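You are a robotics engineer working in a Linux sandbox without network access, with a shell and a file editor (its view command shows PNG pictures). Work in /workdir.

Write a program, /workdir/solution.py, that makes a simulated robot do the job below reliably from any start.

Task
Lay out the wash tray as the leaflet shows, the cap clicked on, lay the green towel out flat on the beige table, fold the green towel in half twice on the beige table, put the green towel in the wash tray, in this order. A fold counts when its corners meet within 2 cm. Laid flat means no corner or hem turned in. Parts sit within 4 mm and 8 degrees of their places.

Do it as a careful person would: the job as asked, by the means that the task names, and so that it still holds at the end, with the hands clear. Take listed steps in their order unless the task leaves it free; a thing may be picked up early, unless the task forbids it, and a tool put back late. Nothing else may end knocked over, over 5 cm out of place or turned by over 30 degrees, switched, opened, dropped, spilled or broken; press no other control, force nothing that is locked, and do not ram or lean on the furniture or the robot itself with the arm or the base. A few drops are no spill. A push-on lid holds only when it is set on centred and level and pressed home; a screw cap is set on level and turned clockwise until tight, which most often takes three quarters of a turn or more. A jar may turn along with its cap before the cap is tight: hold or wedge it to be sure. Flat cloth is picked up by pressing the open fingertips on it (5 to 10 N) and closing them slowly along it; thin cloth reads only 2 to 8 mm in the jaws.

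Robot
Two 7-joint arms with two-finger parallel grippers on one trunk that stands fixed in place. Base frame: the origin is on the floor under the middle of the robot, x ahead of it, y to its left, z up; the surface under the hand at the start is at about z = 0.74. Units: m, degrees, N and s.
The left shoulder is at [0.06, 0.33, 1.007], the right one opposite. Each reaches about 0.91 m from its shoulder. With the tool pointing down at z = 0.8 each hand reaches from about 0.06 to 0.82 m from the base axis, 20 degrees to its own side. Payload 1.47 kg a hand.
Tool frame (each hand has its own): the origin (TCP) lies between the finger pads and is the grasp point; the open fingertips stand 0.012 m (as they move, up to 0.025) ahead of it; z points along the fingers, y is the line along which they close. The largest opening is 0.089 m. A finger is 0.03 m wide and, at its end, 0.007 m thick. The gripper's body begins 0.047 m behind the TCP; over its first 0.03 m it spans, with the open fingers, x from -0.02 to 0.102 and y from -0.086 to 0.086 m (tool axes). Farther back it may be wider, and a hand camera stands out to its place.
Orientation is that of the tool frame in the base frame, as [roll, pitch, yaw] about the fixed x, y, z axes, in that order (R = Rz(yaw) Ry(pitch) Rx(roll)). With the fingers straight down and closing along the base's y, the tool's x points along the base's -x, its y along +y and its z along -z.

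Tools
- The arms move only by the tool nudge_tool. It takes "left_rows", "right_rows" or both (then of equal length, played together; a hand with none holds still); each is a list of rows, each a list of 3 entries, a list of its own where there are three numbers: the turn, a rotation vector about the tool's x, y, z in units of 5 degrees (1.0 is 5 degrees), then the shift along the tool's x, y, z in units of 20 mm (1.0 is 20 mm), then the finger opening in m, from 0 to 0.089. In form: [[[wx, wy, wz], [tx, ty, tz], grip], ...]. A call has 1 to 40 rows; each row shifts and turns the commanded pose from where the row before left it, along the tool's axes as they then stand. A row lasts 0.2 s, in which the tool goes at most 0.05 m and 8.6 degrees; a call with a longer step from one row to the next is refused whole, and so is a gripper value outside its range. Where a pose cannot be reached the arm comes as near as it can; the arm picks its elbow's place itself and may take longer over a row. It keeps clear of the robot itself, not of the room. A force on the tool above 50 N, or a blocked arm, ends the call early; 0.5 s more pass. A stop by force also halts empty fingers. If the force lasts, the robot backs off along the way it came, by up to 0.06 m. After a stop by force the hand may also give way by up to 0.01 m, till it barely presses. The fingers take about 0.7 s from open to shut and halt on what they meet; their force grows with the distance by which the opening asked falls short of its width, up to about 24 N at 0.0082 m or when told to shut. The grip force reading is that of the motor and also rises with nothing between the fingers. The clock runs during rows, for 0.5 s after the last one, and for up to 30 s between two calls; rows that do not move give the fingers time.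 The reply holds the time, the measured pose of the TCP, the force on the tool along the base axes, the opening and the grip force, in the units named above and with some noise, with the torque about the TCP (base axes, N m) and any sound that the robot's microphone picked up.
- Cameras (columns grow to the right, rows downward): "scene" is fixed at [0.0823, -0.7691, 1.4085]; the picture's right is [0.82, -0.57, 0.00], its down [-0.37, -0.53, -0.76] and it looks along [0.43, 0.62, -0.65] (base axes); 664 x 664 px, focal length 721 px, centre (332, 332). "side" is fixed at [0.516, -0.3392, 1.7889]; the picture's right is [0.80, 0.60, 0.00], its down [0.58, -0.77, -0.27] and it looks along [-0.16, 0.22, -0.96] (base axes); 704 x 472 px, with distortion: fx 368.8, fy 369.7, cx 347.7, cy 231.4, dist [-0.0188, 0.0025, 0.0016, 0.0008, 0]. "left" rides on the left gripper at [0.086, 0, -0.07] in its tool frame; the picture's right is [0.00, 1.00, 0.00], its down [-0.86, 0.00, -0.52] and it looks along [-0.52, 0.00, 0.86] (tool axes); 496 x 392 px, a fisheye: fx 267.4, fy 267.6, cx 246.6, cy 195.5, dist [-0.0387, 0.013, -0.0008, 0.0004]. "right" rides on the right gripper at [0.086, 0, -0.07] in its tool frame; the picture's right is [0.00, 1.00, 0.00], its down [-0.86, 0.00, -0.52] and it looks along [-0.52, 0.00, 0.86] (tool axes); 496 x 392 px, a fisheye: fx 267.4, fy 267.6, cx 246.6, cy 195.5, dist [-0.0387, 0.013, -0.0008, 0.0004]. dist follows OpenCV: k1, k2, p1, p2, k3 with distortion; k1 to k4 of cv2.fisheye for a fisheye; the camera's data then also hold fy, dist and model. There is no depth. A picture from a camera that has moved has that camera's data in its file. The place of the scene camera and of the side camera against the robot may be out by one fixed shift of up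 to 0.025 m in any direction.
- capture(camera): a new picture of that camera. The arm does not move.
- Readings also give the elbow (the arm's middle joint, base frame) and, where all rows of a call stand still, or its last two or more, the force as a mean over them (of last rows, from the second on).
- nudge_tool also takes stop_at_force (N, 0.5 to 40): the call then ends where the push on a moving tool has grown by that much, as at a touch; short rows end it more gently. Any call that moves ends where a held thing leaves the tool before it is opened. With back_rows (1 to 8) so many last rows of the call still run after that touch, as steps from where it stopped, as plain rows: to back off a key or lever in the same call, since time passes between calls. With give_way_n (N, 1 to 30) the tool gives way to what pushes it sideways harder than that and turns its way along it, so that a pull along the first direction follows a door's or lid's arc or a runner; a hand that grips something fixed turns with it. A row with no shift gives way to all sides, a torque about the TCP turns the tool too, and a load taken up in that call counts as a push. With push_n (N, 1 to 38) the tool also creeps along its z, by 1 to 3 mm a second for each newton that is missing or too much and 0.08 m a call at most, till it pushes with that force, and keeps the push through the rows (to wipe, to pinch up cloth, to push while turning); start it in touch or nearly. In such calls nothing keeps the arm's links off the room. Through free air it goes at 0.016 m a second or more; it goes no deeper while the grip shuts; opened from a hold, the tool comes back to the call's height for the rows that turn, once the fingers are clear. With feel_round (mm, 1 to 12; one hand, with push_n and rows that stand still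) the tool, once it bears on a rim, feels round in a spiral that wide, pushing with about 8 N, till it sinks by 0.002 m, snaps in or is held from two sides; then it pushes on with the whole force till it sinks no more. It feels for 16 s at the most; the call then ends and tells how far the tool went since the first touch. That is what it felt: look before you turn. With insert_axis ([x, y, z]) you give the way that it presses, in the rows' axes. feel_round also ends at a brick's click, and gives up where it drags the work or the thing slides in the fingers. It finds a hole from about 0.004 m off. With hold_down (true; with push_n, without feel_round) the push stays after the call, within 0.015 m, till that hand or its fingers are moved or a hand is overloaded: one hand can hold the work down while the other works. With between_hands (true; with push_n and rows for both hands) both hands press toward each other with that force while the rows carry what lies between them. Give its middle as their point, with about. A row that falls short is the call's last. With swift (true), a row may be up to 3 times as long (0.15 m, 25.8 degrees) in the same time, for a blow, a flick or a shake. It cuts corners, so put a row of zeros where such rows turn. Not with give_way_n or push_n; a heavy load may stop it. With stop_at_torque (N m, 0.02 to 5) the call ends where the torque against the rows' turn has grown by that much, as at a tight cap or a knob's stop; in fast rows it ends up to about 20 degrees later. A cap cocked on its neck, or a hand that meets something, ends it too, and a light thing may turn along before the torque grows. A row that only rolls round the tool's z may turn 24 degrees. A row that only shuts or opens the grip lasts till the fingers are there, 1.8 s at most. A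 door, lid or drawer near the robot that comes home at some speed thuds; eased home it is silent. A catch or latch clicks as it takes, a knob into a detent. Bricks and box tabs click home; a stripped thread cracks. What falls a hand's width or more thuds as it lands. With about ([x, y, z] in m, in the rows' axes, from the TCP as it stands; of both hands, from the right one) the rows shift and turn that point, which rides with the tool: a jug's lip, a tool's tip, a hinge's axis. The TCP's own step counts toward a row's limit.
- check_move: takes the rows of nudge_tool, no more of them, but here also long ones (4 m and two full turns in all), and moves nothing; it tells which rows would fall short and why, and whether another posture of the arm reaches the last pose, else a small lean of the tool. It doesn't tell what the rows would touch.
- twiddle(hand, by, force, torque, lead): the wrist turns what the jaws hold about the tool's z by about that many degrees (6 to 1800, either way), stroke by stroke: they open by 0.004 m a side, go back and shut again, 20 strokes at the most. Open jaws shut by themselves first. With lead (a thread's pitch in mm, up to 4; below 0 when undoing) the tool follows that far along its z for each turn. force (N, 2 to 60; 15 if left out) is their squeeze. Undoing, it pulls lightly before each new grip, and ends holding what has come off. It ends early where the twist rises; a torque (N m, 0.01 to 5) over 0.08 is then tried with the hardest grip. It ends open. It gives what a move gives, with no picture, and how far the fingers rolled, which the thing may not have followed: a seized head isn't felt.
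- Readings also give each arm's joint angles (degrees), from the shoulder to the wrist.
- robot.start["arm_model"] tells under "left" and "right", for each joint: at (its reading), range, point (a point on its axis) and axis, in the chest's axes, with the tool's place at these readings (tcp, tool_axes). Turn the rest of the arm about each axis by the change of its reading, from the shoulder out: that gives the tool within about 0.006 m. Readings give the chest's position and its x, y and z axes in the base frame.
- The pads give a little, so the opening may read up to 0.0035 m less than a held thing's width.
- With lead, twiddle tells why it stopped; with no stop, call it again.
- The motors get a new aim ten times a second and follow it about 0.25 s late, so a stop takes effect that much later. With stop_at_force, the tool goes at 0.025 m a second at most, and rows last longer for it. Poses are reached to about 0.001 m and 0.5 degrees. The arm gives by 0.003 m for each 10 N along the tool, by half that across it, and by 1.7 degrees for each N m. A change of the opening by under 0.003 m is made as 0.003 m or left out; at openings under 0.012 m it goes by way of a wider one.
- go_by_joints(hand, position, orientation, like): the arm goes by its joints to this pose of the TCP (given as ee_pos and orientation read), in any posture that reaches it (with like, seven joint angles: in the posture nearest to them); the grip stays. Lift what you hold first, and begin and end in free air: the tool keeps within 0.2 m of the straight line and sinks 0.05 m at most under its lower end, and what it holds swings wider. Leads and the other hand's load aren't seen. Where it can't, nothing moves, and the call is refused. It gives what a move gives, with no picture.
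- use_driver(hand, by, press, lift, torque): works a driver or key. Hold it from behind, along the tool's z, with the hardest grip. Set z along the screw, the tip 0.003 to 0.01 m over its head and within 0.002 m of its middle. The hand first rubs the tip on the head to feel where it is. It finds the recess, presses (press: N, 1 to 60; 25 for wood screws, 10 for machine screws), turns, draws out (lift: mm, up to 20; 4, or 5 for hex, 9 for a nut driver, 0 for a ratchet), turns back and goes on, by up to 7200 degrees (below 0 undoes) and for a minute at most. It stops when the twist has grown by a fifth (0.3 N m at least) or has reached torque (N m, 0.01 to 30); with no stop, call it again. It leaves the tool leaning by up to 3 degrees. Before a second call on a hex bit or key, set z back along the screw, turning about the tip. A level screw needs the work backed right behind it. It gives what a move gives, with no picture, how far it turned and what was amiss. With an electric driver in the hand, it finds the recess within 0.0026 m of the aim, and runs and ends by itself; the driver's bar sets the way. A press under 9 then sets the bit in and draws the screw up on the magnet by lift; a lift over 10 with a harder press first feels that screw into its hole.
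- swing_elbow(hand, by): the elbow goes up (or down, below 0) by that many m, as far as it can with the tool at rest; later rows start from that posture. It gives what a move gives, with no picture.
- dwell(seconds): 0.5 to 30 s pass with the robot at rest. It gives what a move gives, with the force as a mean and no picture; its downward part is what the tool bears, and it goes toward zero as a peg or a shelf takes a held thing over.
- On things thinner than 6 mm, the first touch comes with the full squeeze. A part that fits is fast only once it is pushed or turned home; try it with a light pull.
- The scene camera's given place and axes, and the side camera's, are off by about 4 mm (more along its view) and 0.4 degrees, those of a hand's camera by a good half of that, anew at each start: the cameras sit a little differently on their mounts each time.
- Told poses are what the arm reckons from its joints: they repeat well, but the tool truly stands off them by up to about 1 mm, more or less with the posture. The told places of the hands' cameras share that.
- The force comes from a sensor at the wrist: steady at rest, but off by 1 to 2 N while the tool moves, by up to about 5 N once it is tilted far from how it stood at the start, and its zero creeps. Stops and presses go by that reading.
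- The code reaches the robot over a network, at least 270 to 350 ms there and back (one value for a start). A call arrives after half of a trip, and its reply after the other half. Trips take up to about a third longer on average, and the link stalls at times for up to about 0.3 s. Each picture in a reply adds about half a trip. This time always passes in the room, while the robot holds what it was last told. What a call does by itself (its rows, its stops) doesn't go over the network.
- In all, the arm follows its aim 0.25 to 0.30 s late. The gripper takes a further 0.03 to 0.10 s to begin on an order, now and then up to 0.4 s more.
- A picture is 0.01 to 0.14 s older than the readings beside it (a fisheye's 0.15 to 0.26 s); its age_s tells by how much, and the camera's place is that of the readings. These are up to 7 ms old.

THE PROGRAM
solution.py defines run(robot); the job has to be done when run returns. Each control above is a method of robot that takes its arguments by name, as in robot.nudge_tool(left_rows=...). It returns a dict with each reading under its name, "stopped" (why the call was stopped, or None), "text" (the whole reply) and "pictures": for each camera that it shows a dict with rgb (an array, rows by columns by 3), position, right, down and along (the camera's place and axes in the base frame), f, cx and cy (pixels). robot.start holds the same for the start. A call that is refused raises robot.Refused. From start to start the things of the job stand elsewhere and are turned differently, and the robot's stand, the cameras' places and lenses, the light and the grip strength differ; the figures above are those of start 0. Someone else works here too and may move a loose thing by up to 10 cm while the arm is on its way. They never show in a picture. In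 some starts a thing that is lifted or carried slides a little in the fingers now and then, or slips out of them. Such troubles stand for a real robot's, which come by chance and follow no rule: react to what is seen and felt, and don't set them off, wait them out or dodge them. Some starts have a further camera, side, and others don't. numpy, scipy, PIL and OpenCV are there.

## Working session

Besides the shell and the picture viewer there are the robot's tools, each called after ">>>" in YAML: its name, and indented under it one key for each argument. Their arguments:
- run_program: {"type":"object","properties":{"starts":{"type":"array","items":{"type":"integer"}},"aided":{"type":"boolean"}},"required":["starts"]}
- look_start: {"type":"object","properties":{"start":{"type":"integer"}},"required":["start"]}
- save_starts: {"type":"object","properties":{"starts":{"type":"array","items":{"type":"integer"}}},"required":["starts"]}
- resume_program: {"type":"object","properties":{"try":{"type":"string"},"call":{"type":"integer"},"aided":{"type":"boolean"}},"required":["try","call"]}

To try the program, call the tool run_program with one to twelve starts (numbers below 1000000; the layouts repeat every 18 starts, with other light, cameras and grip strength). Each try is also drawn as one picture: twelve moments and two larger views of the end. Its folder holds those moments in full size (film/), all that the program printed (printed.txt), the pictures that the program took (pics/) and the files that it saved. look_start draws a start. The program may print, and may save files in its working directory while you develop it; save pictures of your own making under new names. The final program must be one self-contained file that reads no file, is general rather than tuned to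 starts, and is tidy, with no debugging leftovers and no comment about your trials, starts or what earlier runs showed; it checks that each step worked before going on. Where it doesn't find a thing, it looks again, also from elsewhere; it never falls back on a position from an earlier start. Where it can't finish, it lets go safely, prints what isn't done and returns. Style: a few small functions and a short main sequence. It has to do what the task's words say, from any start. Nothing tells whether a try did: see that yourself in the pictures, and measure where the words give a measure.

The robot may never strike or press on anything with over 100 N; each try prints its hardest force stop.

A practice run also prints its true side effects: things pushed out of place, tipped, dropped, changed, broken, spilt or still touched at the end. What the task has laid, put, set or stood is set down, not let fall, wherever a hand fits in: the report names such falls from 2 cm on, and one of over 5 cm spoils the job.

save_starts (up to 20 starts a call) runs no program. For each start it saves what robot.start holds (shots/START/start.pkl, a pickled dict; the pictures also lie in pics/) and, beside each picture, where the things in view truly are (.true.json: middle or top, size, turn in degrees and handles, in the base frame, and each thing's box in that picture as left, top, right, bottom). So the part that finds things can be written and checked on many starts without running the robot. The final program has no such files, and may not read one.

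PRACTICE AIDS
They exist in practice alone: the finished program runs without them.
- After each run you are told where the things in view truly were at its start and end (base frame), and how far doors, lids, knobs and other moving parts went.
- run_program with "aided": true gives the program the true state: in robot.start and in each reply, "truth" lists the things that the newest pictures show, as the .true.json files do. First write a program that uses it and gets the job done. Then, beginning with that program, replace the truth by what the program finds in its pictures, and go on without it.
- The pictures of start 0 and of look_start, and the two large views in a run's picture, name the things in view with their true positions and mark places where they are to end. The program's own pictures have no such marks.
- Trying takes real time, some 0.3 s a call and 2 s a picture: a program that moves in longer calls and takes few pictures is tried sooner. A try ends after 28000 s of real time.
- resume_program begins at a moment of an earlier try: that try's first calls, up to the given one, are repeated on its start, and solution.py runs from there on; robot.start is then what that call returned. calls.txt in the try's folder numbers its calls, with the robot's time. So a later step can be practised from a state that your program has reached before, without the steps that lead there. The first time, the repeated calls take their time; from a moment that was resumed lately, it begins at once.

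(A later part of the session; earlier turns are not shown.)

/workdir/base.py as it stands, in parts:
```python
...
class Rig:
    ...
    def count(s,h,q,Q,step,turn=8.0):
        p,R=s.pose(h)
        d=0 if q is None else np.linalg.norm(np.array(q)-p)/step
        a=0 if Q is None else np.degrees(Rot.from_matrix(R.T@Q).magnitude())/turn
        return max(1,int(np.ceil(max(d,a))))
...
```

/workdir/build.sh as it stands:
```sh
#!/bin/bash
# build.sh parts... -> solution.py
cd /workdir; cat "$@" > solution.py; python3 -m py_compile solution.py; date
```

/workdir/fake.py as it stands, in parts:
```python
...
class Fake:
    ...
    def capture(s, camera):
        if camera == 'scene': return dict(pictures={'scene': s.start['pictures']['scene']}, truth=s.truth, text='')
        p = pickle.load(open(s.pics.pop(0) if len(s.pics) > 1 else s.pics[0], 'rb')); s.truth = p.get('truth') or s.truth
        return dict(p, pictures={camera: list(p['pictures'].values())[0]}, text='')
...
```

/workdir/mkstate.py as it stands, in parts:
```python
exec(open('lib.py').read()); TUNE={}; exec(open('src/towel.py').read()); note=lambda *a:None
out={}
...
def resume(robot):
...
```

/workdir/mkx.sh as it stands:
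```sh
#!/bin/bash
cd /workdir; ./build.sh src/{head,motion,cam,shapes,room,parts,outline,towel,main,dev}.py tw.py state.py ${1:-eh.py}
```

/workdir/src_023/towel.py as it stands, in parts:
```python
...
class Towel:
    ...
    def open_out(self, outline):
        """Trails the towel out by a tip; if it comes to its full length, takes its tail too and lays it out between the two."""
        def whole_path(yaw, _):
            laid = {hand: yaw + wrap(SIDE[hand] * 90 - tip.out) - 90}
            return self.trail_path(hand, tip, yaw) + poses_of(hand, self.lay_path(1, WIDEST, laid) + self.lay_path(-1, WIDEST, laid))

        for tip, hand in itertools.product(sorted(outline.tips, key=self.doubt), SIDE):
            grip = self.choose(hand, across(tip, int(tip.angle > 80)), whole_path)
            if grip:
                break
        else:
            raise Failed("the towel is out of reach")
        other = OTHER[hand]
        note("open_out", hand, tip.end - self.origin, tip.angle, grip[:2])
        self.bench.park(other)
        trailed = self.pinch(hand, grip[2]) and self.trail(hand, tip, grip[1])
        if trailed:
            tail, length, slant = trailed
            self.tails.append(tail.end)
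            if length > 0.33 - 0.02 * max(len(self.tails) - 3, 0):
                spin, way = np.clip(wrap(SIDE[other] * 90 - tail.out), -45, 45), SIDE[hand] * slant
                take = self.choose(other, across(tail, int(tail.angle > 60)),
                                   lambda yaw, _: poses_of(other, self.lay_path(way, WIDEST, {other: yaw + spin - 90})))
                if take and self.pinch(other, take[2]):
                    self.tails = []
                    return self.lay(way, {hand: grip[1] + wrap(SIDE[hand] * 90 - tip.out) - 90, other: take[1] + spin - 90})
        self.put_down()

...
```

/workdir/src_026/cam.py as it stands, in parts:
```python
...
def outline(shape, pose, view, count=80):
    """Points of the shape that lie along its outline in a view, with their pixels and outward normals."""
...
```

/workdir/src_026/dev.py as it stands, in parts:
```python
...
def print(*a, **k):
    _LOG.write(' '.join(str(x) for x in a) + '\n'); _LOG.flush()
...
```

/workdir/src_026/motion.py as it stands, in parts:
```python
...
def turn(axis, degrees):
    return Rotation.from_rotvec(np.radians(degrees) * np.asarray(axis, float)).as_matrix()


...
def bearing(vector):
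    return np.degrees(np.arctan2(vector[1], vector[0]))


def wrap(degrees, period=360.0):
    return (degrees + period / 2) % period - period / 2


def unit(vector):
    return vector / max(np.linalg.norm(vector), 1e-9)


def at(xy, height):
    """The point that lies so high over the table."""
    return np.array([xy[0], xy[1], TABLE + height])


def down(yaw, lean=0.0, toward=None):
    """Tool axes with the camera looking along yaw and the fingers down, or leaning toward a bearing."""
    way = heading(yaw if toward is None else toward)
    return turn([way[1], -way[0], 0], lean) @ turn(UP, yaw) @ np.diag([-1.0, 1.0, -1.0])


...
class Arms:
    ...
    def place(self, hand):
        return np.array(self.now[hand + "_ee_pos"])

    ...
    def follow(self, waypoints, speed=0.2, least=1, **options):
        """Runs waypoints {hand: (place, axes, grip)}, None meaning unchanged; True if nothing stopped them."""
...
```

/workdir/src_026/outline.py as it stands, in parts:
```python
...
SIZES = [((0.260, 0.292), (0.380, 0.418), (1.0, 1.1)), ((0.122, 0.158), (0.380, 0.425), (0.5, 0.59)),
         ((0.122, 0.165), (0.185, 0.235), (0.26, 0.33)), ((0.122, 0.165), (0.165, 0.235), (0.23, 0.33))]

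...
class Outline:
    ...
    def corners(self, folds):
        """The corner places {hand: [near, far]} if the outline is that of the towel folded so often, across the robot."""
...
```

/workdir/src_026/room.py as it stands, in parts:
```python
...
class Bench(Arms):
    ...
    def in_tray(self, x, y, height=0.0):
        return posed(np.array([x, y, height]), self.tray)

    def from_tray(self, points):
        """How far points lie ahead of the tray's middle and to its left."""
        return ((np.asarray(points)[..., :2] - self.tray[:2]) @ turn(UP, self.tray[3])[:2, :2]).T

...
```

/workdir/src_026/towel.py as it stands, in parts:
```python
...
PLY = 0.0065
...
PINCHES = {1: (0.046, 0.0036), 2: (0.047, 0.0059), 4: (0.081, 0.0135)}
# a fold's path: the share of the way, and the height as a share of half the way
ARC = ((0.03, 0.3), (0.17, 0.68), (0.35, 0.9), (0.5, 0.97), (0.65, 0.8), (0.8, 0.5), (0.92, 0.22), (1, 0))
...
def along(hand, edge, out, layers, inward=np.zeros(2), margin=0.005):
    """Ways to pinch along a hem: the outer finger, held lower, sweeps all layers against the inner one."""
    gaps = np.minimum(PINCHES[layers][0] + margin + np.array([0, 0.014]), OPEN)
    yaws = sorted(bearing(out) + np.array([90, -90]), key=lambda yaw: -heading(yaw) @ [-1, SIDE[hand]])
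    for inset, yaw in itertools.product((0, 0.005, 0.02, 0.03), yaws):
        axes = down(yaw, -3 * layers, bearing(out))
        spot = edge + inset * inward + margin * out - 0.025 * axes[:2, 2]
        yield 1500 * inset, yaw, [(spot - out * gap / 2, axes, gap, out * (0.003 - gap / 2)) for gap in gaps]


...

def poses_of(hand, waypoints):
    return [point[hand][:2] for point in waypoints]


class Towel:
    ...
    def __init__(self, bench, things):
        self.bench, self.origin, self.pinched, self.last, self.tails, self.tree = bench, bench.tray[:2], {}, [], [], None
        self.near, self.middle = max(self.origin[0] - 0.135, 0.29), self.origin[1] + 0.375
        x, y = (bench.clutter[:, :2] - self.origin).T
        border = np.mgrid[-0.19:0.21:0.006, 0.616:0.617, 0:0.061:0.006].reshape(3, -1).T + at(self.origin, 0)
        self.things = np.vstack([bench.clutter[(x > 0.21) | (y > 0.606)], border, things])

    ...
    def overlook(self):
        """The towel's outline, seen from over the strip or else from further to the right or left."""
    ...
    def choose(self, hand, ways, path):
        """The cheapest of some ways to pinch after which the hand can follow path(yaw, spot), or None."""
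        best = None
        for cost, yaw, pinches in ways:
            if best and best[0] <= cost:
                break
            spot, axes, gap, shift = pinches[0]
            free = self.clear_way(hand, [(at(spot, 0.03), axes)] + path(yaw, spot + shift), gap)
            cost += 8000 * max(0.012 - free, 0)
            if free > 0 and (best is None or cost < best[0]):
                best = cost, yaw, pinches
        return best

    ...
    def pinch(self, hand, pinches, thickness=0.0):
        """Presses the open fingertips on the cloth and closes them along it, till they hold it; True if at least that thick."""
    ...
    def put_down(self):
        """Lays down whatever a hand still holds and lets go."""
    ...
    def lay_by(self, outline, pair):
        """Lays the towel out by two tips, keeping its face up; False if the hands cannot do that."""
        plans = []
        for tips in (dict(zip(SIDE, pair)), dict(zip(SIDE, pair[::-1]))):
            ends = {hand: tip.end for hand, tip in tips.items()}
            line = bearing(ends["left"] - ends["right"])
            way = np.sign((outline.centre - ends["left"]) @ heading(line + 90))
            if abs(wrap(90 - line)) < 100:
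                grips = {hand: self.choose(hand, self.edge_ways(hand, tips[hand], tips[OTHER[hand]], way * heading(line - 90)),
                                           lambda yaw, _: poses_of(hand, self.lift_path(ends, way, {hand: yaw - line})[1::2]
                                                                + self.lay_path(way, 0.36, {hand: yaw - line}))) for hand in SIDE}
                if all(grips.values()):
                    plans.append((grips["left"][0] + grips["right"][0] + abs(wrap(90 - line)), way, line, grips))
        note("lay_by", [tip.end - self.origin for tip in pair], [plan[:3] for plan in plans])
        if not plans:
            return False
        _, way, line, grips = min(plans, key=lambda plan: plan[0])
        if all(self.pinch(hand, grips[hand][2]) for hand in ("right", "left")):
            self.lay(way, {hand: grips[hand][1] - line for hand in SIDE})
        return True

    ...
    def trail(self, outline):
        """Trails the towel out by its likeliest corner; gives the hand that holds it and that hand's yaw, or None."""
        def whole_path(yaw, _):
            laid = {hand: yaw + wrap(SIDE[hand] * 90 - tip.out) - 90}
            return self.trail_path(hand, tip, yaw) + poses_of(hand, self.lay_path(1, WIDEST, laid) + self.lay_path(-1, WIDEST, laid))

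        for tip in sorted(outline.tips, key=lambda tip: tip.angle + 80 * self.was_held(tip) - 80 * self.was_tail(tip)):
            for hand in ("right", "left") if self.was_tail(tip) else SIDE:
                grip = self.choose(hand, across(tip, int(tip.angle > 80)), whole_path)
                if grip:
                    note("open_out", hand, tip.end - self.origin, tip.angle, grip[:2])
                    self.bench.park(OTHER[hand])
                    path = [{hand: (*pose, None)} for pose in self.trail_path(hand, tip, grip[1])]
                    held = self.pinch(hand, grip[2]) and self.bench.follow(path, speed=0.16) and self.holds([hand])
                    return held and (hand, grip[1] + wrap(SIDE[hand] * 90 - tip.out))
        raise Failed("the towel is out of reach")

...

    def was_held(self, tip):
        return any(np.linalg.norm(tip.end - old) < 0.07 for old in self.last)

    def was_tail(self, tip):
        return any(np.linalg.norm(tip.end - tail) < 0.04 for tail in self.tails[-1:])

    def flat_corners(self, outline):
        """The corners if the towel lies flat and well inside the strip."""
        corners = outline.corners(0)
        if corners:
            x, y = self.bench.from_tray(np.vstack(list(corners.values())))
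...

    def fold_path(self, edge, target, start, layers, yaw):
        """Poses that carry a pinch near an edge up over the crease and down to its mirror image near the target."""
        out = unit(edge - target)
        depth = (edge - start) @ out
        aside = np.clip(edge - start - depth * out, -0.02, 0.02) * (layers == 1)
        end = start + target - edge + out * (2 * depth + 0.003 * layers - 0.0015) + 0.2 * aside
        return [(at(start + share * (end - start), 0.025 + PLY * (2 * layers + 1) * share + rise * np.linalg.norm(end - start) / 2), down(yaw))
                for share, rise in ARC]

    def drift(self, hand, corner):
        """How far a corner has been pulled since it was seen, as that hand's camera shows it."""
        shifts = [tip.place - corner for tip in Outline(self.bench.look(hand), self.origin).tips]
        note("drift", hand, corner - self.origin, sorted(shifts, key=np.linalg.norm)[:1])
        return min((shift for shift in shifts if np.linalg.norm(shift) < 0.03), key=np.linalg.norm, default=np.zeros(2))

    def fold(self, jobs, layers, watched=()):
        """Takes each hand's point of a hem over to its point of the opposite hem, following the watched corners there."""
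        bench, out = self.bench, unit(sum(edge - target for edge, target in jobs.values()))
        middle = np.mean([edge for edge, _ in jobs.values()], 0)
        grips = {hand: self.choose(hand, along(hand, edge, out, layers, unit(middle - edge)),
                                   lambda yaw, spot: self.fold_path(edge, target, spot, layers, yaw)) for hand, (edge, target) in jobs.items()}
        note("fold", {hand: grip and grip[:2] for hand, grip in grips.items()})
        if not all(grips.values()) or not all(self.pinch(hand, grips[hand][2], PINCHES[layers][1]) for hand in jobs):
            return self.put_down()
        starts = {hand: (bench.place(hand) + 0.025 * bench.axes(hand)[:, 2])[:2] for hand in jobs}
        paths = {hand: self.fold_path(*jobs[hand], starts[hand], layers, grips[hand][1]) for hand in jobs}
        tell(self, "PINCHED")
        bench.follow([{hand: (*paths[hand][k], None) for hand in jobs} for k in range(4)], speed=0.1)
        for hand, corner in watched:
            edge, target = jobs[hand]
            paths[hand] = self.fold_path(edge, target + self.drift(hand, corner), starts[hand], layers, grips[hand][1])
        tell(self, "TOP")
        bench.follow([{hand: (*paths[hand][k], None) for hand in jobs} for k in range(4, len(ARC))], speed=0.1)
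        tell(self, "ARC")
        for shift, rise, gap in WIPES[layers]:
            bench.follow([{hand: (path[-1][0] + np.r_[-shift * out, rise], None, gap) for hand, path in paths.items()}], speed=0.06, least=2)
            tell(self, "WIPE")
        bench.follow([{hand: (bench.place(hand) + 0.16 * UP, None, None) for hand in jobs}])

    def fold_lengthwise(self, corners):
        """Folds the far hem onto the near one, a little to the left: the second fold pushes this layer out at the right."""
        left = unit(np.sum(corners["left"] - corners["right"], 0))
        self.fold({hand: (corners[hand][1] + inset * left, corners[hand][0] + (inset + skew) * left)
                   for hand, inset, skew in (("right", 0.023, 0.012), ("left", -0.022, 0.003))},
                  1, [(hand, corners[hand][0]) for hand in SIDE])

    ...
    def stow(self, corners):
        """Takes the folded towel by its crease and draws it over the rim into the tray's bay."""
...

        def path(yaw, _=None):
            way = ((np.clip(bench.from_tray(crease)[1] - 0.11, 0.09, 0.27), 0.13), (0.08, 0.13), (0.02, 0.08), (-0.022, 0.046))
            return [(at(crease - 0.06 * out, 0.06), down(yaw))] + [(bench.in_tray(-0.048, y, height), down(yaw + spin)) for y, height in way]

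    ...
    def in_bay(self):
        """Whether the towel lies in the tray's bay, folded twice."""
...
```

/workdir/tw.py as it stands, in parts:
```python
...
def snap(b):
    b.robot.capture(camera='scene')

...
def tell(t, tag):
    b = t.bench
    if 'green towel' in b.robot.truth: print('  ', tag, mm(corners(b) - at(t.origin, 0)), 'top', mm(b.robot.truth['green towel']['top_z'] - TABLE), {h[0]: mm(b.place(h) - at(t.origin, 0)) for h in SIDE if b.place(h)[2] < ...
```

```bash
cd /workdir; python3 - <<'E'
import re
p='src/towel.py'; s=open(p).read()
def rep(a,b,n=1):
    global s
    assert s.count(a)==n,(a,s.count(a)); s=s.replace(a,b)
rep('''    for inset, yaw in itertools.product((0, 0.005, 0.02, 0.03), yaws):
        axes = down(yaw, -3 * layers, bearing(out))
''','''    for (inset, lean), yaw in itertools.product(DODGES, yaws):
        axes = turn([-inward[1], inward[0], 0], lean) @ down(yaw, -3 * layers, bearing(out))
''')
rep("yield 1500 * inset, yaw,","yield 1500 * inset + lean, yaw,")
rep('''# a fold's path:''','''# ways to keep clear of things beside a corner: how far in to pinch, and how far to lean the wrist inward
DODGES = ((0, 0), (0.005, 0), (0.005, 5), (0.008, 9), (0.02, 0), (0.02, 9), (0.03, 0))
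# a fold's path:''')
rep('''def poses_of(''','''def close_to(tip, places, reach):
    return any(np.linalg.norm(tip.end - place) < reach for place in places)


def poses_of(''')
rep('''        self.bench, self.origin, self.pinched, self.last, self.tails, self.tree = bench, bench.tray[:2], {}, [], [], None
''','''        self.bench, self.origin, self.pinched, self.tree = bench, bench.tray[:2], {}, None
        self.last, self.tails, self.missed = [], [], []
''')
rep('''    def was_held(self, tip):
        return any(np.linalg.norm(tip.end - old) < 0.07 for old in self.last)

    def was_tail(self, tip):
        return any(np.linalg.norm(tip.end - tail) < 0.04 for tail in self.tails[-1:])
''','''    def was_held(self, tip):
        return close_to(tip, self.last, 0.07)

    def was_tail(self, tip):
        return close_to(tip, self.tails[-1:], 0.04)

    def doubt(self, tip):
        """How poor a choice a tip is to trail the towel by."""
        return tip.angle + 80 * self.was_held(tip) - 80 * self.was_tail(tip) + 300 * close_to(tip, self.missed[-2:], 0.025)
''')
rep("sorted(outline.tips, key=lambda tip: tip.angle + 80 * self.was_held(tip) - 80 * self.was_tail(tip))","sorted(outline.tips, key=self.doubt)")
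rep('''                    return held and (hand,''','''                    self.missed = [] if held else self.missed + [tip.end]
                    return held and (hand,''')
rep('''after which the hand can follow path(yaw, spot), or None."""''','''after which the hand can follow path(yaw, spot, axes), or None."""''')
rep("path(yaw, spot + shift), gap)","path(yaw, spot + shift, axes), gap)")
s=s.replace("lambda yaw, _:","lambda yaw, *_:").replace("def whole_path(yaw, _):","def whole_path(yaw, *_):").replace("def path(yaw, _=None):","def path(yaw, *_):")
rep("def fold_path(self, edge, target, start, layers, yaw):","def fold_path(self, edge, target, layers, yaw, start, axes):")
rep('''        return [(at(start + share * (end - start), 0.025 + PLY * (2 * layers + 1) * share + rise * np.linalg.norm(end - start) / 2), down(yaw))
                for share, rise in ARC]
''','''        return [(at(start + share * (end - start), 0.025 + PLY * (2 * layers + 1) * share + rise * np.linalg.norm(end - start) / 2),
                 axes if share < 0.1 else down(yaw)) for share, rise in ARC]
''')
rep("lambda yaw, spot: self.fold_path(edge, target, spot, layers, yaw))","lambda *grip: self.fold_path(edge, target, layers, *grip))")
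rep('''        starts = {hand: (bench.place(hand) + 0.025 * bench.axes(hand)[:, 2])[:2] for hand in jobs}
        paths = {hand: self.fold_path(*jobs[hand], starts[hand], layers, grips[hand][1]) for hand in jobs}
''','''        starts = {hand: (grips[hand][1], (bench.place(hand) + 0.025 * bench.axes(hand)[:, 2])[:2], bench.axes(hand)) for hand in jobs}
        paths = {hand: self.fold_path(*jobs[hand], layers, *starts[hand]) for hand in jobs}
''')
rep("self.fold_path(edge, target + self.drift(hand, corner), starts[hand], layers, grips[hand][1])","self.fold_path(edge, target + self.drift(hand, corner), layers, *starts[hand])")
open(p,'w').write(s)
p='src/outline.py'; s=open(p).read()
rep("((0.122, 0.165), (0.165, 0.235), (0.23, 0.33))]","((0.105, 0.165), (0.160, 0.235), (0.215, 0.33))]")
open(p,'w').write(s)
E
cat t26.py; python3 t26.py 026; cat /tmp/sm.py | head -40
```

```text
import re,sys,glob,ast,numpy as np
np.set_printoptions(linewidth=200,suppress=True)
rows=[]
for d in sorted(glob.glob('runs/0*')):
    if d.split('/')[1][:3]<(sys.argv[1] if len(sys.argv)>1 else '021'): continue
    try: L=[l for l in open(d+'/log.txt') if not l.startswith('  #') and 'TRUE' not in l]
    except: continue
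    def res(l):
        m=re.match(r'RESULT \w+ real \d+ (\[\[.*?\]\]) z (\[.*?\])',l)
        return m and np.c_[ast.literal_eval(m[1]),ast.literal_eval(m[2])]
    def tel(l):
        m=re.match(r'\s+\w+ (\[\[.*?\]\]) top (\d+) (\{.*\})',l); return np.array(ast.literal_eval(m[1])),ast.literal_eval(m[3])
    last=None
    for i,l in enumerate(L):
        if l.startswith('RESULT') and res(l) is not None: last=res(l)
        if l.startswith("fold {'right'") and 'None' not in l:
            costs=dict(zip('rl',re.findall(r"': \((?:np.float64\()?([\d.]+)",l)))
            P=A=R=None; W=[]; th={}
            for m in L[i+1:]:
                if m.startswith('pinch right') : th['r']=m.split()[3]
                if m.startswith('pinch left') : th['l']=m.split()[3]
                if 'PINCHED' in m: P=tel(m)
                if ' ARC' in m: A=tel(m)
                if 'WIPE' in m: W.append(tel(m))
                if m.startswith('RESULT'): R=res(m); break
            if P is None or R is None or A is None: continue
            for h in 'rl':
                idx=np.argsort(last[:,1]); idx=idx[:2] if h=='r' else idx[2:]
                b,t=sorted(idx,key=lambda k:last[k,0])
                s=1 if h=='l' else -1
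                rows.append((h,d[5:],'c%2d th%4.1f'%(float(costs[h]),float(th[h])*1000),'grip',(last[t,:2]-P[1][h][:2]),'tail',P[0][t]-[*P[1][h][:2],0],'bot',P[0][b,:2]-last[b,:2],R[b,:2]-last[b,:2],'arc',A[0][t]-[*A[1][h][:2],0],'w',[int(w[0][t][0]-A[1][h][0]) for w in W],'end',R[t]-[*A[1][h][:2],0],'ERR',R[t,:2]-R[b,:2]))
for r in sorted(rows,key=lambda r:(r[0],r[2][:3])): print(re.sub(r'\s+',' ',' '.join(map(str,r))).replace('[ ','['))
l 026_start87 c 0 th 6.4 grip [37 18] tail [1 19 6] bot [3 -1] [0 -2] arc [1 19 22] w [-33, -33, -33] end [-33 17 27] ERR [11 0]
l 026_start94 c 0 th 5.7 grip [36 15] tail [0 17 5] bot [3 0] [1 0] arc [2 17 22] w [-30, -30, -30] end [-30 17 23] ERR [11 -5]
l 026_start94 c 0 th 7.2 grip [39 22] tail [2 20 7] bot [2 2] [-5 -1] arc [1 20 23] w [-45, -45, -45] end [-45 13 23] ERR [1 -5]
l 026_start85 c 5 th 6.8 grip [40 17] tail [2 11 15] bot [6 3] [4 2] arc [2 10 32] w [-37, -37, -37] end [-37 16 10] ERR [6 -8]
l 026_start93 c 6 th 4.8 grip [38 21] tail [0 21 7] bot [5 1] [3 0] arc [2 19 24] w [-38, -38, -38] end [-38 16 16] ERR [8 -2]
l 026_start91 c 7 th 5.9 grip [40 23] tail [2 16 8] bot [4 4] [3 3] arc [3 14 23] w [-35, -35, -35] end [-35 14 22] ERR [6 -9]
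l 026_start87 c27 th 4.4 grip [40 26] tail [0 12 6] bot [5 2] [3 1] arc [1 12 20] w [-31, -31, -31] end [-31 9 27] ERR [14 -10]
l 026_start84 c30 th 4.8 grip [36 41] tail [7 32 3] bot [8 5] [3 3] arc [4 34 20] w [-50, -50, -50] end [-50 29 14] ERR [-1 0]
l 026_start86 c30 th 4.3 grip [38 37] tail [19 28 3] bot [2 3] [-2 2] arc [21 28 14] w [20, 20, 22] end [22 22 31] ERR [72 -9]
l 026_start88 c30 th 4.7 grip [38 41] tail [8 28 3] bot [11 6] [6 3] arc [16 22 14] w [7, -6, -28] end [-55 27 10] ERR [-4 2]
l 026_start89 c30 th 5.1 grip [35 34] tail [13 26 9] bot [5 1] [5 1] arc [10 30 25] w [-34, -34, -34] end [-34 32 21] ERR [8 -2]
l 026_start90 c30 th 5.6 grip [38 39] tail [4 27 12] bot [5 3] [1 3] arc [4 28 27] w [-3, -57, -57] end [-57 27 13] ERR [-13 -7]
l 026_start92 c30 th 4.4 grip [41 39] tail [16 28 3] bot [6 4] [2 3] arc [18 28 15] w [14, 2, -20] end [-62 24 9] ERR [-13 -6]
l 026_start92 c30 th 6.0 grip [38 39] tail [-3 23 11] bot [9 4] [5 4] arc [-2 23 26] w [-45, -45, -45] end [-45 30 9] ERR [3 -5]
l 026_start95 c30 th 6.3 grip [38 36] tail [6 31 15] bot [8 4] [4 3] arc [7 31 28] w [-40, -40, -40] end [-40 31 19] ERR [3 -2]
r 026_start84 c 0 th 6.9 grip [39 -21] tail [1 -20 8] bot [-1 0] [-3 0] arc [1 -20 23] w [-43, -43, -43] end [-43 -21 21] ERR [1 11]
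r 026_start85 c 0 th 4.7 grip [36 -23] tail [-2 -20 6] bot [-1 2] [-1 2] arc [0 -20 22] w [-38, -38, -38] end [-38 -16 22] ERR [7 11]
r 026_start86 c 0 th 4.1 grip [38 -24] tail [-1 -19 5] bot [4 -4] [2 -4] arc [0 -19 20] w [-37, -37, -37] end [-37 -23 14] ERR [0 6]
r 026_start87 c 0 th 4.0 grip [36 -19] tail [-1 -14 27] bot [0 0] [-5 2] arc [-2 -14 43] w [-29, -29, -29] end [-29 -23 11] ERR [18 6]
r 026_start87 c 0 th 5.2 grip [37 -24] tail [0 -21 11] bot [3 -1] [3 -1] arc [0 -21 26] w [-41, -41, -41] end [-41 -20 15] ERR [-1 13]
r 026_start88 c 0 th 7.5 grip [39 -20] tail [-3 -13 17] bot [-1 -2] [-1 -3] arc [-2 -13 29] w [-47, -45, -45] end [-45 -15 3] ERR [-10 18]
r 026_start89 c 0 th 4.8 grip [39 -20] tail [-2 -18 5] bot [3 1] [2 0] arc [0 -18 21] w [-40, -40, -40] end [-40 -19 19] ERR [-2 11]
r 026_start90 c 0 th 4.3 grip [39 -24] tail [0 -12 23] bot [2 -2] [1 -1] arc [0 -11 39] w [-41, -41, -41] end [-41 -21 9] ERR [1 6]
r 026_start91 c 0 th 6.3 grip [40 -24] tail [0 -21 9] bot [2 -2] [2 -2] arc [1 -21 22] w [-44, -44, -44] end [-44 -16 17] ERR [-4 12]
r 026_start92 c 0 th 4.4 grip [37 -23] tail [0 -14 24] bot [-1 -1] [-3 0] arc [-1 -14 40] w [-38, -38, -38] end [-38 -20 9] ERR [4 8]
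r 026_start92 c 0 th 5.3 grip [40 -22] tail [0 -21 7] bot [1 -1] [1 -1] arc [1 -21 22] w [-40, -40, -40] end [-40 -21 21] ERR [2 9]
r 026_start93 c 0 th 4.8 grip [39 -19] tail [-1 -18 5] bot [2 1] [2 1] arc [1 -18 21] w [-38, -38, -38] end [-38 -17 12] ERR [3 15]
r 026_start94 c 0 th 4.9 grip [41 -20] tail [-1 -17 5] bot [2 -1] [2 0] arc [0 -18 22] w [-38, -38, -38] end [-38 -19 19] ERR [2 9]
r 026_start94 c 0 th 6.8 grip [38 -20] tail [-1 -17 6] bot [5 -2] [5 -2] arc [-1 -17 21] w [-39, -39, -39] end [-39 -22 15] ERR [3 4]
r 026_start95 c 0 th 4.9 grip [39 -23] tail [0 -19 4] bot [-2 0] [-6 3] arc [1 -19 20] w [-38, -38, -38] end [-38 -15 22] ERR [7 8]
import sys,pickle,os
sys.path.insert(0,'/workdir'); from fake import Fake
run='022_start33'
import glob
pics=[f'/workdir/runs/{run}/cap{n:03d}.pkl' for n in map(int,sys.argv[1:])]
os.makedirs('/tmp/fk',exist_ok=True); os.chdir('/tmp/fk'); g={}
exec(compile(open('/workdir/solution.py').read(),'solution.py','exec'),g)
L={}; exec(open('/workdir/lib.py').read(),L); b0=L['bench_of'](run)
r=g['Spy'](Fake(f'/workdir/runs/{run}/start.pkl',pics)); b=g['Bench'](r); b.tray,b.clutter,b.leaflet,b.mount=b0.tray,b0.clutter,b0.leaflet,b0.mount
try: g['Towel'](b,b.leaflet).finish()
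except g['Failed'] as e: print('failed',e)
```

```bash
cd /workdir; python3 - <<'E'
p='src/towel.py'; s=open(p).read()
a='''corners[hand][0] + (inset + skew) * left)
                   for hand, inset, skew in (("right", 0.023, 0.012), ("left", -0.022, 0.003))},'''
b='''corners[hand][0] + inset * left + aim)
                   for hand, inset, aim in (("right", 0.023, [0, 0.012]), ("left", -0.022, [-0.004, 0.003]))},'''
assert a in s; open(p,'w').write(s.replace(a,b))
E
./mk.sh; python3 /tmp/sm.py 258 269 279 269 290 307 330 353 368 380; grep -vE "^  #|TRUE" /tmp/fk/log.txt | cut -c1-200 | tail -30
python3 mkstate.py 026_start91
cat > eh.py <<'E'

def run(robot):
    import traceback
    try:
        t = resume(robot); b = t.bench
        corners_ = t.overlook().corners(2)
        crease = corners_["right"].mean(0)
        out = unit(crease - corners_["left"].mean(0))
        spin = wrap(b.tray[3] - 90 - bearing(out))
        def path(yaw, *_):
            way = ((np.clip(b.from_tray(crease)[1] - 0.11, 0.09, 0.27), 0.13), (0.08, 0.13), (0.02, 0.08), (-0.022, 0.046))
            return [(at(crease - 0.06 * out, 0.06), down(yaw))] + [(b.in_tray(-0.048, y, height), down(yaw + spin)) for y, height in way]
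        grip = t.choose("right", along("right", crease, out, 4), path)
        t.pinch("right", grip[2], PINCHES[4][1]); tell(t, 'PINCHED'); b.robot.capture(camera='right'); snap(b)
        for k, pose in enumerate(path(grip[1])):
            b.follow([{"right": (*pose, None)}], speed=0.11); tell(t, 'P%d' % k); b.robot.capture(camera='right'); snap(b)
        t.put_down(); t.in_bay()
    except Exception: print(traceback.format_exc())
    print('END real %d' % (time.time() - _T0))
E
./mkx.sh
```

```text
leaflet [0.39 0.09 0.   0.  ] 51.231255
failed the towel is not laid out flat
corners 0 2 [array([0.1406, 0.1518]), array([0.2121, 0.2016]), np.float64(0.29924433249370275)] [(96, 4), (87, 10), (86, 5), (91, 3)]
open_out right [-0.1232  0.1173] 96.31616656149411 (0, np.float64(135.25088250462824))
pinch weak 0.005 0.1
pinch right 0.052 0.005 0.1 0.029000000000000026
   TRAIL [[-118, 115, 20], [-122, 105, 24], [-110, 110, 9], [-121, 108, 13]] top 46 {'l': [-35, 525, 250], 'r': [-65, 190, 200]}
tail [-0.1233  0.1193] 94.95727803801844 136.16174343050176 1 0.09180335190147826
RESULT see real 18 [[-118, 115], [-122, 105], [-110, 110], [-121, 108]] z [20, 24, 9, 13] d01,12,23,30,02,13 [11, 19, 11, 10, 14, 11] 46 0.26
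   SEEN area 0.30 crease 0.18 [([-126, -94], 86, 5), ([26, -84], 91, 3), ([13, 117], 87, 10), ([-128, 118], 96, 4)]
RESULT see real 18 [[-118, 115], [-122, 105], [-110, 110], [-121, 108]] z [20, 24, 9, 13] d01,12,23,30,02,13 [11, 19, 11, 10, 14, 11] 46 0.26
   SEEN area 0.30 crease 0.18 [([-126, -94], 86, 5), ([26, -84], 91, 3), ([13, 117], 87, 10), ([-128, 118], 96, 4)]
corners 0 2 [array([0.1406, 0.1518]), array([0.2121, 0.2016]), np.float64(0.29924433249370275)] [(96, 4), (87, 10), (86, 5), (91, 3)]
open_out right [-0.1232  0.1173] 96.31616656149411 (0, np.float64(135.25088250462824))
pinch weak 0.005 0.1
pinch right 0.052 0.005 0.1 0.029000000000000026
   TRAIL [[-118, 115, 20], [-122, 105, 24], [-110, 110, 9], [-121, 108, 13]] top 46 {'l': [-35, 525, 250], 'r': [-65, 190, 200]}
tail [-0.1233  0.1193] 94.95727803801844 136.16174343050176 1 0.09180335190147826
RESULT see real 19 [[-118, 115], [-122, 105], [-110, 110], [-121, 108]] z [20, 24, 9, 13] d01,12,23,30,02,13 [11, 19, 11, 10, 14, 11] 46 0.26
   SEEN area 0.30 crease 0.18 [([-126, -94], 86, 5), ([26, -84], 91, 3), ([13, 117], 87, 10), ([-128, 118], 96, 4)]
RESULT see real 19 [[-118, 115], [-122, 105], [-110, 110], [-121, 108]] z [20, 24, 9, 13] d01,12,23,30,02,13 [11, 19, 11, 10, 14, 11] 46 0.26
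   SEEN area 0.30 crease 0.18 [([-126, -94], 86, 5), ([26, -84], 91, 3), ([13, 117], 87, 10), ([-128, 118], 96, 4)]
corners 0 2 [array([0.1406, 0.1518]), array([0.2121, 0.2016]), np.float64(0.29924433249370275)] [(96, 4), (87, 10), (86, 5), (91, 3)]
open_out right [-0.1232  0.1173] 96.31616656149411 (0, np.float64(135.25088250462824))
pinch weak 0.005 0.1
pinch right 0.052 0.005 0.1 0.029000000000000026
   TRAIL [[-118, 115, 20], [-122, 105, 24], [-110, 110, 9], [-121, 108, 13]] top 46 {'l': [-35, 525, 250], 'r': [-65, 190, 200]}
tail [-0.1233  0.1193] 94.95727803801844 136.16174343050176 1 0.09180335190147826
RESULT see real 19 [[-118, 115], [-122, 105], [-110, 110], [-121, 108]] z [20, 24, 9, 13] d01,12,23,30,02,13 [11, 19, 11, 10, 14, 11] 46 0.26
   SEEN area 0.30 crease 0.18 [([-126, -94], 86, 5), ([26, -84], 91, 3), ([13, 117], 87, 10), ([-128, 118], 96, 4)]
RESULT see real 19 [[-118, 115], [-122, 105], [-110, 110], [-121, 108]] z [20, 24, 9, 13] d01,12,23,30,02,13 [11, 19, 11, 10, 14, 11] 46 0.26
   SEEN area 0.30 crease 0.18 [([-126, -94], 86, 5), ([26, -84], 91, 3), ([13, 117], 87, 10), ([-128, 118], 96, 4)]
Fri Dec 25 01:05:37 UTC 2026
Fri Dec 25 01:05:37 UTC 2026
```

>>> resume_program:
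  try: "026_start91"
  call: 338
  aided: true

```text
start 91: the program ran to its end; ended at 783 s after 32 calls; force stops 0; side effects: none; picture: runs/027_start91/film.png
truly, at the start (base frame, m): white soap dish middle [0.642, 0.022, 0.749], turned 74.0 degrees; pink soap middle [0.459, -0.102, 0.753], turned 81.0 degrees; orange hand scrubber middle [0.56, 0.141, 0.755], turned -57.0 degrees; yellow lotion bottle middle [0.649, 0.251, 0.793], turned 127.0 degrees; white push cap middle [0.715, 0.157, 0.751], turned 91.0 degrees; green towel middle [0.351, 0.096, 0.763], its own corners [[0.359, 0.08, 0.743], [0.294, -0.009, 0.751], [0.319, 0.169, 0.762], [0.471, 0.053, 0.743]], 25% lying open; beige table top [0.548, 0.233, 0.74], turned 90.0 degrees; wash tray top [0.351, -0.34, 0.746], turned 90.0 degrees; pink fridge bottle middle [0.445, 0.31, 0.815], turned 90.0 degrees; pink fridge bottle middle [0.54, 0.31, 0.815], turned 90.0 degrees; steel brush cup middle [0.35, 0.3, 0.77], turned -90.0 degrees; pink fridge bottle middle [0.54, 0.4, 0.815], turned 90.0 degrees; wash tray middle [0.395, -0.34, 0.754], turned -90.0 degrees; short bottle brush middle [0.272, 0.345, 0.806], turned -90.0 degrees; small yellow funnel middle [0.445, 0.4, 0.775], turned 90.0 degrees; small yellow funnel middle [0.35, 0.39, 0.775], turned 90.0 degrees
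truly, at the end (base frame, m): white soap dish middle [0.5, -0.254, 0.769], turned 90.0 degrees; pink soap middle [0.5, -0.254, 0.777], turned 90.0 degrees; orange hand scrubber middle [0.503, -0.347, 0.773], turned -90.0 degrees; yellow lotion bottle middle [0.502, -0.429, 0.801], turned -91.0 degrees; white push cap middle [0.502, -0.429, 0.853], turned 93.0 degrees; green towel middle [0.348, -0.33, 0.76], its own corners [[0.28, -0.238, 0.749], [0.284, -0.252, 0.754], [0.284, -0.231, 0.753], [0.284, -0.24, 0.771]], 25% lying open; beige table top [0.548, 0.233, 0.74], turned 90.0 degrees; wash tray top [0.351, -0.34, 0.746], turned 90.0 degrees; wash tray middle [0.396, -0.34, 0.754], turned -90.0 degrees; pink fridge bottle middle [0.445, 0.31, 0.815], turned 90.0 degrees; pink fridge bottle middle [0.54, 0.4, 0.815], turned 90.0 degrees; black funnel peg middle [0.295, 0.475, 0.795], turned -90.0 degrees; short bottle brush middle [0.272, 0.345, 0.806], turned -90.0 degrees; small yellow funnel middle [0.35, 0.39, 0.775], turned 90.0 degrees; pink fridge bottle middle [0.54, 0.31, 0.815], turned 90.0 degrees; small yellow funnel middle [0.445, 0.4, 0.775], turned 90.0 degrees
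```

```bash
cd /workdir; grep -vE "TRUE" runs/027_start91/log.txt | cut -c1-250; ls runs/027_start91 runs/027_start91/pics
```

```text
  #1 capture scene real 1575 took 1.7
  #2 743.8 (1.1) dwell {'seconds': 0.5} 
tray [ 0.395  -0.3389  0.      0.2174] [-0.6118  1.9977 -2.2083 -2.7217  3.0027 -0.6092] 026_start91
  #3 744.9 (0.8) nudge  r [0.3604, 0.0367, 1.08] F[-0.5, -0.4, 0.3] g88.9/0 q[52, -9, 4, 111, -14, 68, 61] 
  #4 capture right real 1578 took 1.6
RESULT see real 1578 [[-95, 568], [-91, 560], [-92, 580], [-89, 570]] z [3, 8, 8, 26] d01,12,23,30,02,13 [10, 20, 20, 23, 13, 20] 45 0.27
   SEEN area 0.28 crease 0.11 [([-108, 376], 82, 6), ([41, 383], 95, 3), ([40, 586], 93, 4), ([-98, 588], 90, 5)]
corners 2 0 [array([0.1378, 0.149 ]), array([0.2123, 0.2035]), np.float64(0.28312342569269516)] [(90, 5), (93, 4), (82, 6), (95, 3)]
  #5 747.2 (1.7) go_by  r [0.3625, 0.0725, 1.0096] F[-0.7, -0.1, 0.1] g88.9/0 q[50, -2, 0, 115, 8, 57, 47] 
  #6 749.6 (2.1) nudge  r [0.3615, 0.0736, 0.8] F[-0.3, -0.4, 0.1] g86.1/0 q[49, 16, 2, 129, 15, 24, 39] 
  #7 752.4 (6.9) nudge {'stop_at_force': 5} r [0.3625, 0.0731, 0.7631] F[-1.3, -0.2, 1.4] g86.1/0 q[48, 22, 4, 129, 17, 19, 37] STOP
  #8 755.7 (16.0) nudge {'push_n': 7} r [0.3638, 0.1062, 0.7736] F[-1.1, -2.5, 7.5] g17.5/22 q[51, 24, 3, 123, 15, 22, 42] 
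  #9 756.9 (6.8) nudge  r [0.3639, 0.1116, 0.7746] F[-0.8, -2.2, 4.8] g17.1/22 q[51, 24, 2, 122, 14, 23, 42] 
pinch right 0.08600000000000001 0.0171 21.9 0.034599999999999964
   PINCHED [[-95, 575, 3], [-91, 566, 8], [-92, 586, 7], [-89, 575, 26]] top 56 {'r': [-31, 450, 35]}
  #10 capture right real 1615 took 3.1
  #11 capture scene real 1619 took 3.7
  #12 759.4 (7.4) nudge  r [0.361, 0.1006, 0.7965] F[-0.7, 0.0, 0.0] g17.1/22 q[59, 24, -4, 115, 2, 40, 54] 
   P0 [[-101, 550, 3], [-97, 541, 8], [-98, 560, 6], [-96, 550, 26]] top 78 {'r': [-34, 440, 56]}
  #13 capture right real 1629 took 2.9
  #14 capture scene real 1633 took 3.4
  #15 763.2 (15.5) nudge  r [0.3467, -0.0696, 0.8707] F[-0.6, 0.6, -0.1] g17.1/22 q[51, -7, -9, 142, -2, 45, 43] 
   P1 [[-114, 328, 3], [-110, 319, 8], [-112, 340, 3], [-112, 335, 15]] top 153 {'r': [-48, 269, 131]}
  #16 capture right real 1651 took 3.0
  #17 capture scene real 1655 took 4.2
  #18 767.0 (13.3) nudge  r [0.3466, -0.2592, 0.8697] F[-0.4, 0.2, -0.2] g17.1/22 q[37, -28, -24, 158, -15, 49, 25] 
   P2 [[-115, 168, 14], [-111, 159, 28], [-112, 175, 16], [-113, 176, 39]] top 152 {'r': [-48, 80, 130]}
  #19 capture right real 1672 took 3.1
  #20 capture scene real 1676 took 4.5
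  #21 769.8 (9.7) nudge  r [0.3478, -0.319, 0.8198] F[-0.7, -0.1, -0.2] g17.1/22 q[30, -22, -32, 163, -20, 37, 16] 
   P3 [[-120, 123, 9], [-116, 110, 14], [-118, 132, 20], [-118, 124, 32]] top 102 {'r': [-47, 20, 80]}
  #22 capture right real 1689 took 3.4
  #23 capture scene real 1693 took 4.1
  #24 772.3 (8.5) nudge  r [0.347, -0.3606, 0.7875] F[-1.1, 1.1, 3.3] g17.1/22 q[28, -15, -39, 165, -20, 28, 7] 
   P4 [[-116, 102, 9], [-112, 88, 14], [-113, 109, 13], [-112, 100, 32]] top 69 {'r': [-48, -22, 47]}
  #25 capture right real 1705 took 3.4
  #26 capture scene real 1710 took 4.5
  #27 774.7 (8.9) nudge  r [0.3471, -0.361, 0.7875] F[-1.08, 0.88, 3.16] g17.1/22 q[28, -15, -39, 164, -19, 28, 7] 
  #28 776.8 (11.2) nudge  r [0.3472, -0.4004, 0.7865] F[-0.4, -0.2, 0.3] g86.1/0 q[25, -14, -44, 163, -20, 28, 0] 
  #29 778.8 (3.2) nudge  r [0.3479, -0.3992, 1.0092] F[-0.6, -0.2, 0.1] g86.1/0 q[22, -41, -27, 141, -18, 77, 5] 
  #30 780.5 (2.3) go_by  r [0.305, -0.2894, 1.0104] F[-0.4, -0.3, 0.0] g86.1/0 q[12, -65, 0, 160, -3, 68, 13] 
  #31 782.0 (2.2) nudge  r [0.3051, -0.2896, 1.0095] F[-0.5, -0.2, 0.6] g88.9/0 q[12, -65, 0, 160, -3, 68, 13] 
  #32 capture right real 1739 took 1.8
RESULT bay real 1739 [[-115, 101], [-111, 87], [-111, 108], [-111, 99]] z [9, 14, 13, 31] d01,12,23,30,02,13 [15, 21, 20, 22, 8, 20] 51 0.25
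   SEEN area 0.27 crease 0.30 [([-123, -92], 80, 6), ([27, -84], 88, 6), ([22, 110], 90, 4), ([-116, 108], 93, 6)]
corners 3 0 [array([0.1376, 0.1506]), array([0.2006, 0.1944]), np.float64(0.2650247224554529)] [(93, 6), (90, 4), (80, 6), (88, 6)]
in bay -0.1222937523500276 0.025801765188147054 -0.08963380794697823 0.11225692343323572
END real 1739
runs/027_start91:
calls.txt
cap001.pkl
cap004.pkl
cap010.pkl
cap011.pkl
cap013.pkl
cap014.pkl
cap016.pkl
cap017.pkl
cap019.pkl
cap020.pkl
cap022.pkl
cap023.pkl
cap025.pkl
cap026.pkl
cap032.pkl
film
film.png
log.txt
pics
printed.txt
solution.py
start.pkl

runs/027_start91/pics:
389_right.json
389_right.png
390_scene.json
390_scene.png
393_right.json
393_right.png
399_right.json
399_right.png
400_scene.json
400_scene.png
402_right.json
402_right.png
403_scene.json
403_scene.png
405_right.json
405_right.png
406_scene.json
406_scene.png
408_right.json
408_right.png
409_scene.json
409_scene.png
411_right.json
411_right.png
412_scene.json
412_scene.png
414_right.json
414_right.png
415_scene.json
415_scene.png
421_right.json
421_right.png
```

```bash
cd /workdir; python3 - <<'E'
from PIL import Image
import glob
fs=sorted(glob.glob('runs/027_start91/pics/*_scene.png'))[1:]
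ims=[Image.open(f) for f in fs]; print([i.size for i in ims])
w,h=ims[0].size
W=Image.new('RGB',(3*w,2*h))
for k,i in enumerate(ims): W.paste(i,((k%3)*w,(k//3)*h))
W.thumbnail((1800,1400)); W.save('v/a.png')
E
cat > eh.py <<'E'

def run(robot):
    import traceback
    try:
        t = resume(robot); b = t.bench
        t.stow(t.overlook().corners(2)); t.in_bay()
    except Exception: print(traceback.format_exc())
    print('END real %d' % (time.time() - _T0))
E
./mkx.sh
```

```text
[(664, 664), (664, 664), (664, 664), (664, 664), (664, 664), (664, 664)]
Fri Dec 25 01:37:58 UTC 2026
```

>>> resume_program:
  try: "026_start91"
  call: 338
  aided: true

```text
start 91: the program ran to its end; ended at 773 s after 16 calls; force stops 0; side effects: none; picture: runs/028_start91/film.png
truly, at the start (base frame, m): white soap dish middle [0.642, 0.022, 0.749], turned 74.0 degrees; pink soap middle [0.459, -0.102, 0.753], turned 81.0 degrees; orange hand scrubber middle [0.56, 0.141, 0.755], turned -57.0 degrees; yellow lotion bottle middle [0.649, 0.251, 0.793], turned 127.0 degrees; white push cap middle [0.715, 0.157, 0.751], turned 91.0 degrees; green towel middle [0.351, 0.096, 0.763], its own corners [[0.359, 0.08, 0.743], [0.294, -0.009, 0.751], [0.319, 0.169, 0.762], [0.471, 0.053, 0.743]], 25% lying open; beige table top [0.548, 0.233, 0.74], turned 90.0 degrees; wash tray top [0.351, -0.34, 0.746], turned 90.0 degrees; pink fridge bottle middle [0.445, 0.31, 0.815], turned 90.0 degrees; pink fridge bottle middle [0.54, 0.31, 0.815], turned 90.0 degrees; steel brush cup middle [0.35, 0.3, 0.77], turned -90.0 degrees; pink fridge bottle middle [0.54, 0.4, 0.815], turned 90.0 degrees; wash tray middle [0.395, -0.34, 0.754], turned -90.0 degrees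; short bottle brush middle [0.272, 0.345, 0.806], turned -90.0 degrees; small yellow funnel middle [0.445, 0.4, 0.775], turned 90.0 degrees; small yellow funnel middle [0.35, 0.39, 0.775], turned 90.0 degrees
truly, at the end (base frame, m): white soap dish middle [0.5, -0.254, 0.769], turned 90.0 degrees; pink soap middle [0.5, -0.254, 0.777], turned 90.0 degrees; orange hand scrubber middle [0.503, -0.347, 0.773], turned -90.0 degrees; yellow lotion bottle middle [0.502, -0.429, 0.801], turned -91.0 degrees; white push cap middle [0.502, -0.429, 0.853], turned 93.0 degrees; green towel middle [0.348, -0.327, 0.76], its own corners [[0.283, -0.22, 0.749], [0.284, -0.251, 0.754], [0.283, -0.232, 0.755], [0.281, -0.244, 0.771]], 26% lying open; beige table top [0.548, 0.233, 0.74], turned 90.0 degrees; wash tray top [0.351, -0.34, 0.746], turned 90.0 degrees; wash tray middle [0.396, -0.34, 0.754], turned -90.0 degrees; pink fridge bottle middle [0.445, 0.31, 0.815], turned 90.0 degrees; pink fridge bottle middle [0.54, 0.4, 0.815], turned 90.0 degrees; black funnel peg middle [0.295, 0.475, 0.795], turned -90.0 degrees; short bottle brush middle [0.272, 0.345, 0.806], turned -90.0 degrees; small yellow funnel middle [0.35, 0.39, 0.775], turned 90.0 degrees; pink fridge bottle middle [0.54, 0.31, 0.815], turned 90.0 degrees; small yellow funnel middle [0.445, 0.4, 0.775], turned 90.0 degrees
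```

```bash
cd /workdir; grep -vE "TRUE" runs/028_start91/log.txt | cut -c1-250
```

```text
  #1 capture scene real 3 took 2.3
  #2 743.8 (2.1) dwell {'seconds': 0.5} 
tray [ 0.395  -0.3389  0.      0.2174] [-0.6118  1.9977 -2.2083 -2.7217  3.0027 -0.6092] 026_start91
  #3 744.9 (1.6) nudge  r [0.3596, 0.0363, 1.0805] F[-0.7, -0.1, 0.3] g88.9/0 q[52, -9, 4, 111, -14, 68, 61] 
  #4 capture right real 9 took 2.0
RESULT see real 9 [[-95, 568], [-91, 560], [-92, 580], [-89, 570]] z [3, 8, 8, 26] d01,12,23,30,02,13 [10, 20, 20, 23, 13, 20] 45 0.27
   SEEN area 0.28 crease 0.11 [([-104, 381], 79, 7), ([42, 383], 93, 3), ([41, 587], 90, 4), ([-97, 586], 96, 3)]
corners 2 0 [array([0.1373, 0.1463]), array([0.2055, 0.2038]), np.float64(0.2821158690176322)] [(96, 3), (90, 4), (79, 7), (93, 3)]
stow (0, np.float64(-180.91770414853198))
  #5 747.2 (2.5) go_by  r [0.3641, 0.0757, 1.0097] F[-0.7, -0.3, -0.2] g88.9/0 q[50, -1, 0, 113, 8, 58, 47] 
  #6 749.5 (2.9) nudge  r [0.3646, 0.077, 0.8005] F[-0.5, -0.1, 0.0] g86.1/0 q[48, 17, 3, 128, 15, 25, 39] 
  #7 752.3 (8.6) nudge {'stop_at_force': 5} r [0.3657, 0.0771, 0.7632] F[-1.0, -0.1, 1.1] g86.1/1 q[48, 22, 4, 128, 17, 19, 37] STOP
  #8 755.6 (20.5) nudge {'push_n': 7} r [0.3669, 0.1103, 0.7736] F[-0.5, -2.6, 8.2] g18.5/26 q[50, 24, 3, 122, 15, 22, 40] 
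  #9 756.9 (6.8) nudge  r [0.3661, 0.116, 0.7746] F[-0.1, -2.3, 6.6] g18.5/25 q[51, 25, 3, 121, 14, 23, 41] 
pinch right 0.08600000000000001 0.0185 25.4 0.034599999999999964
   PINCHED [[-96, 575, 3], [-93, 566, 8], [-93, 586, 7], [-90, 575, 26]] top 57 {'r': [-29, 455, 35]}
  #10 763.1 (42.5) nudge  r [0.3467, -0.3614, 0.7862] F[-0.9, 2.3, 5.2] g17.5/23 q[28, -14, -39, 165, -20, 28, 7] 
  #11 764.4 (9.3) nudge  r [0.3466, -0.3614, 0.7863] F[-0.67, 2.05, 5.08] g17.5/23 q[28, -14, -39, 165, -20, 28, 7] 
  #12 766.6 (11.4) nudge  r [0.3461, -0.4001, 0.7842] F[-0.5, 0.0, 0.1] g86.1/0 q[25, -13, -43, 163, -20, 27, 0] 
  #13 768.9 (3.1) nudge  r [0.3475, -0.4012, 1.0104] F[-0.7, -0.2, 0.4] g86.1/0 q[22, -41, -27, 141, -18, 77, 4] 
  #14 770.5 (2.6) go_by  r [0.3048, -0.2896, 1.01] F[-0.7, -0.1, 0.1] g86.1/0 q[12, -64, 0, 160, -3, 68, 13] 
  #15 772.1 (2.2) nudge  r [0.3049, -0.2896, 1.0101] F[-0.5, -0.3, 0.5] g88.9/0 q[12, -65, 0, 160, -3, 68, 12] 
  #16 capture right real 124 took 2.1
RESULT bay real 124 [[-112, 119], [-111, 88], [-112, 107], [-114, 95]] z [9, 14, 15, 31] d01,12,23,30,02,13 [31, 19, 20, 32, 13, 18] 50 0.26
   SEEN area 0.26 crease 0.52 [([-118, -79], 84, 7), ([23, -83], 88, 4), ([24, 103], 95, 4), ([-114, 118], 92, 3)]
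corners 3 0 [array([0.1378, 0.1408]), array([0.1969, 0.1857]), np.float64(0.2601735236495941)] [(92, 3), (95, 4), (84, 7), (88, 4)]
in bay -0.12222633025610184 0.023862273301755166 -0.0836572273561847 0.11803010494674308
END real 124
```

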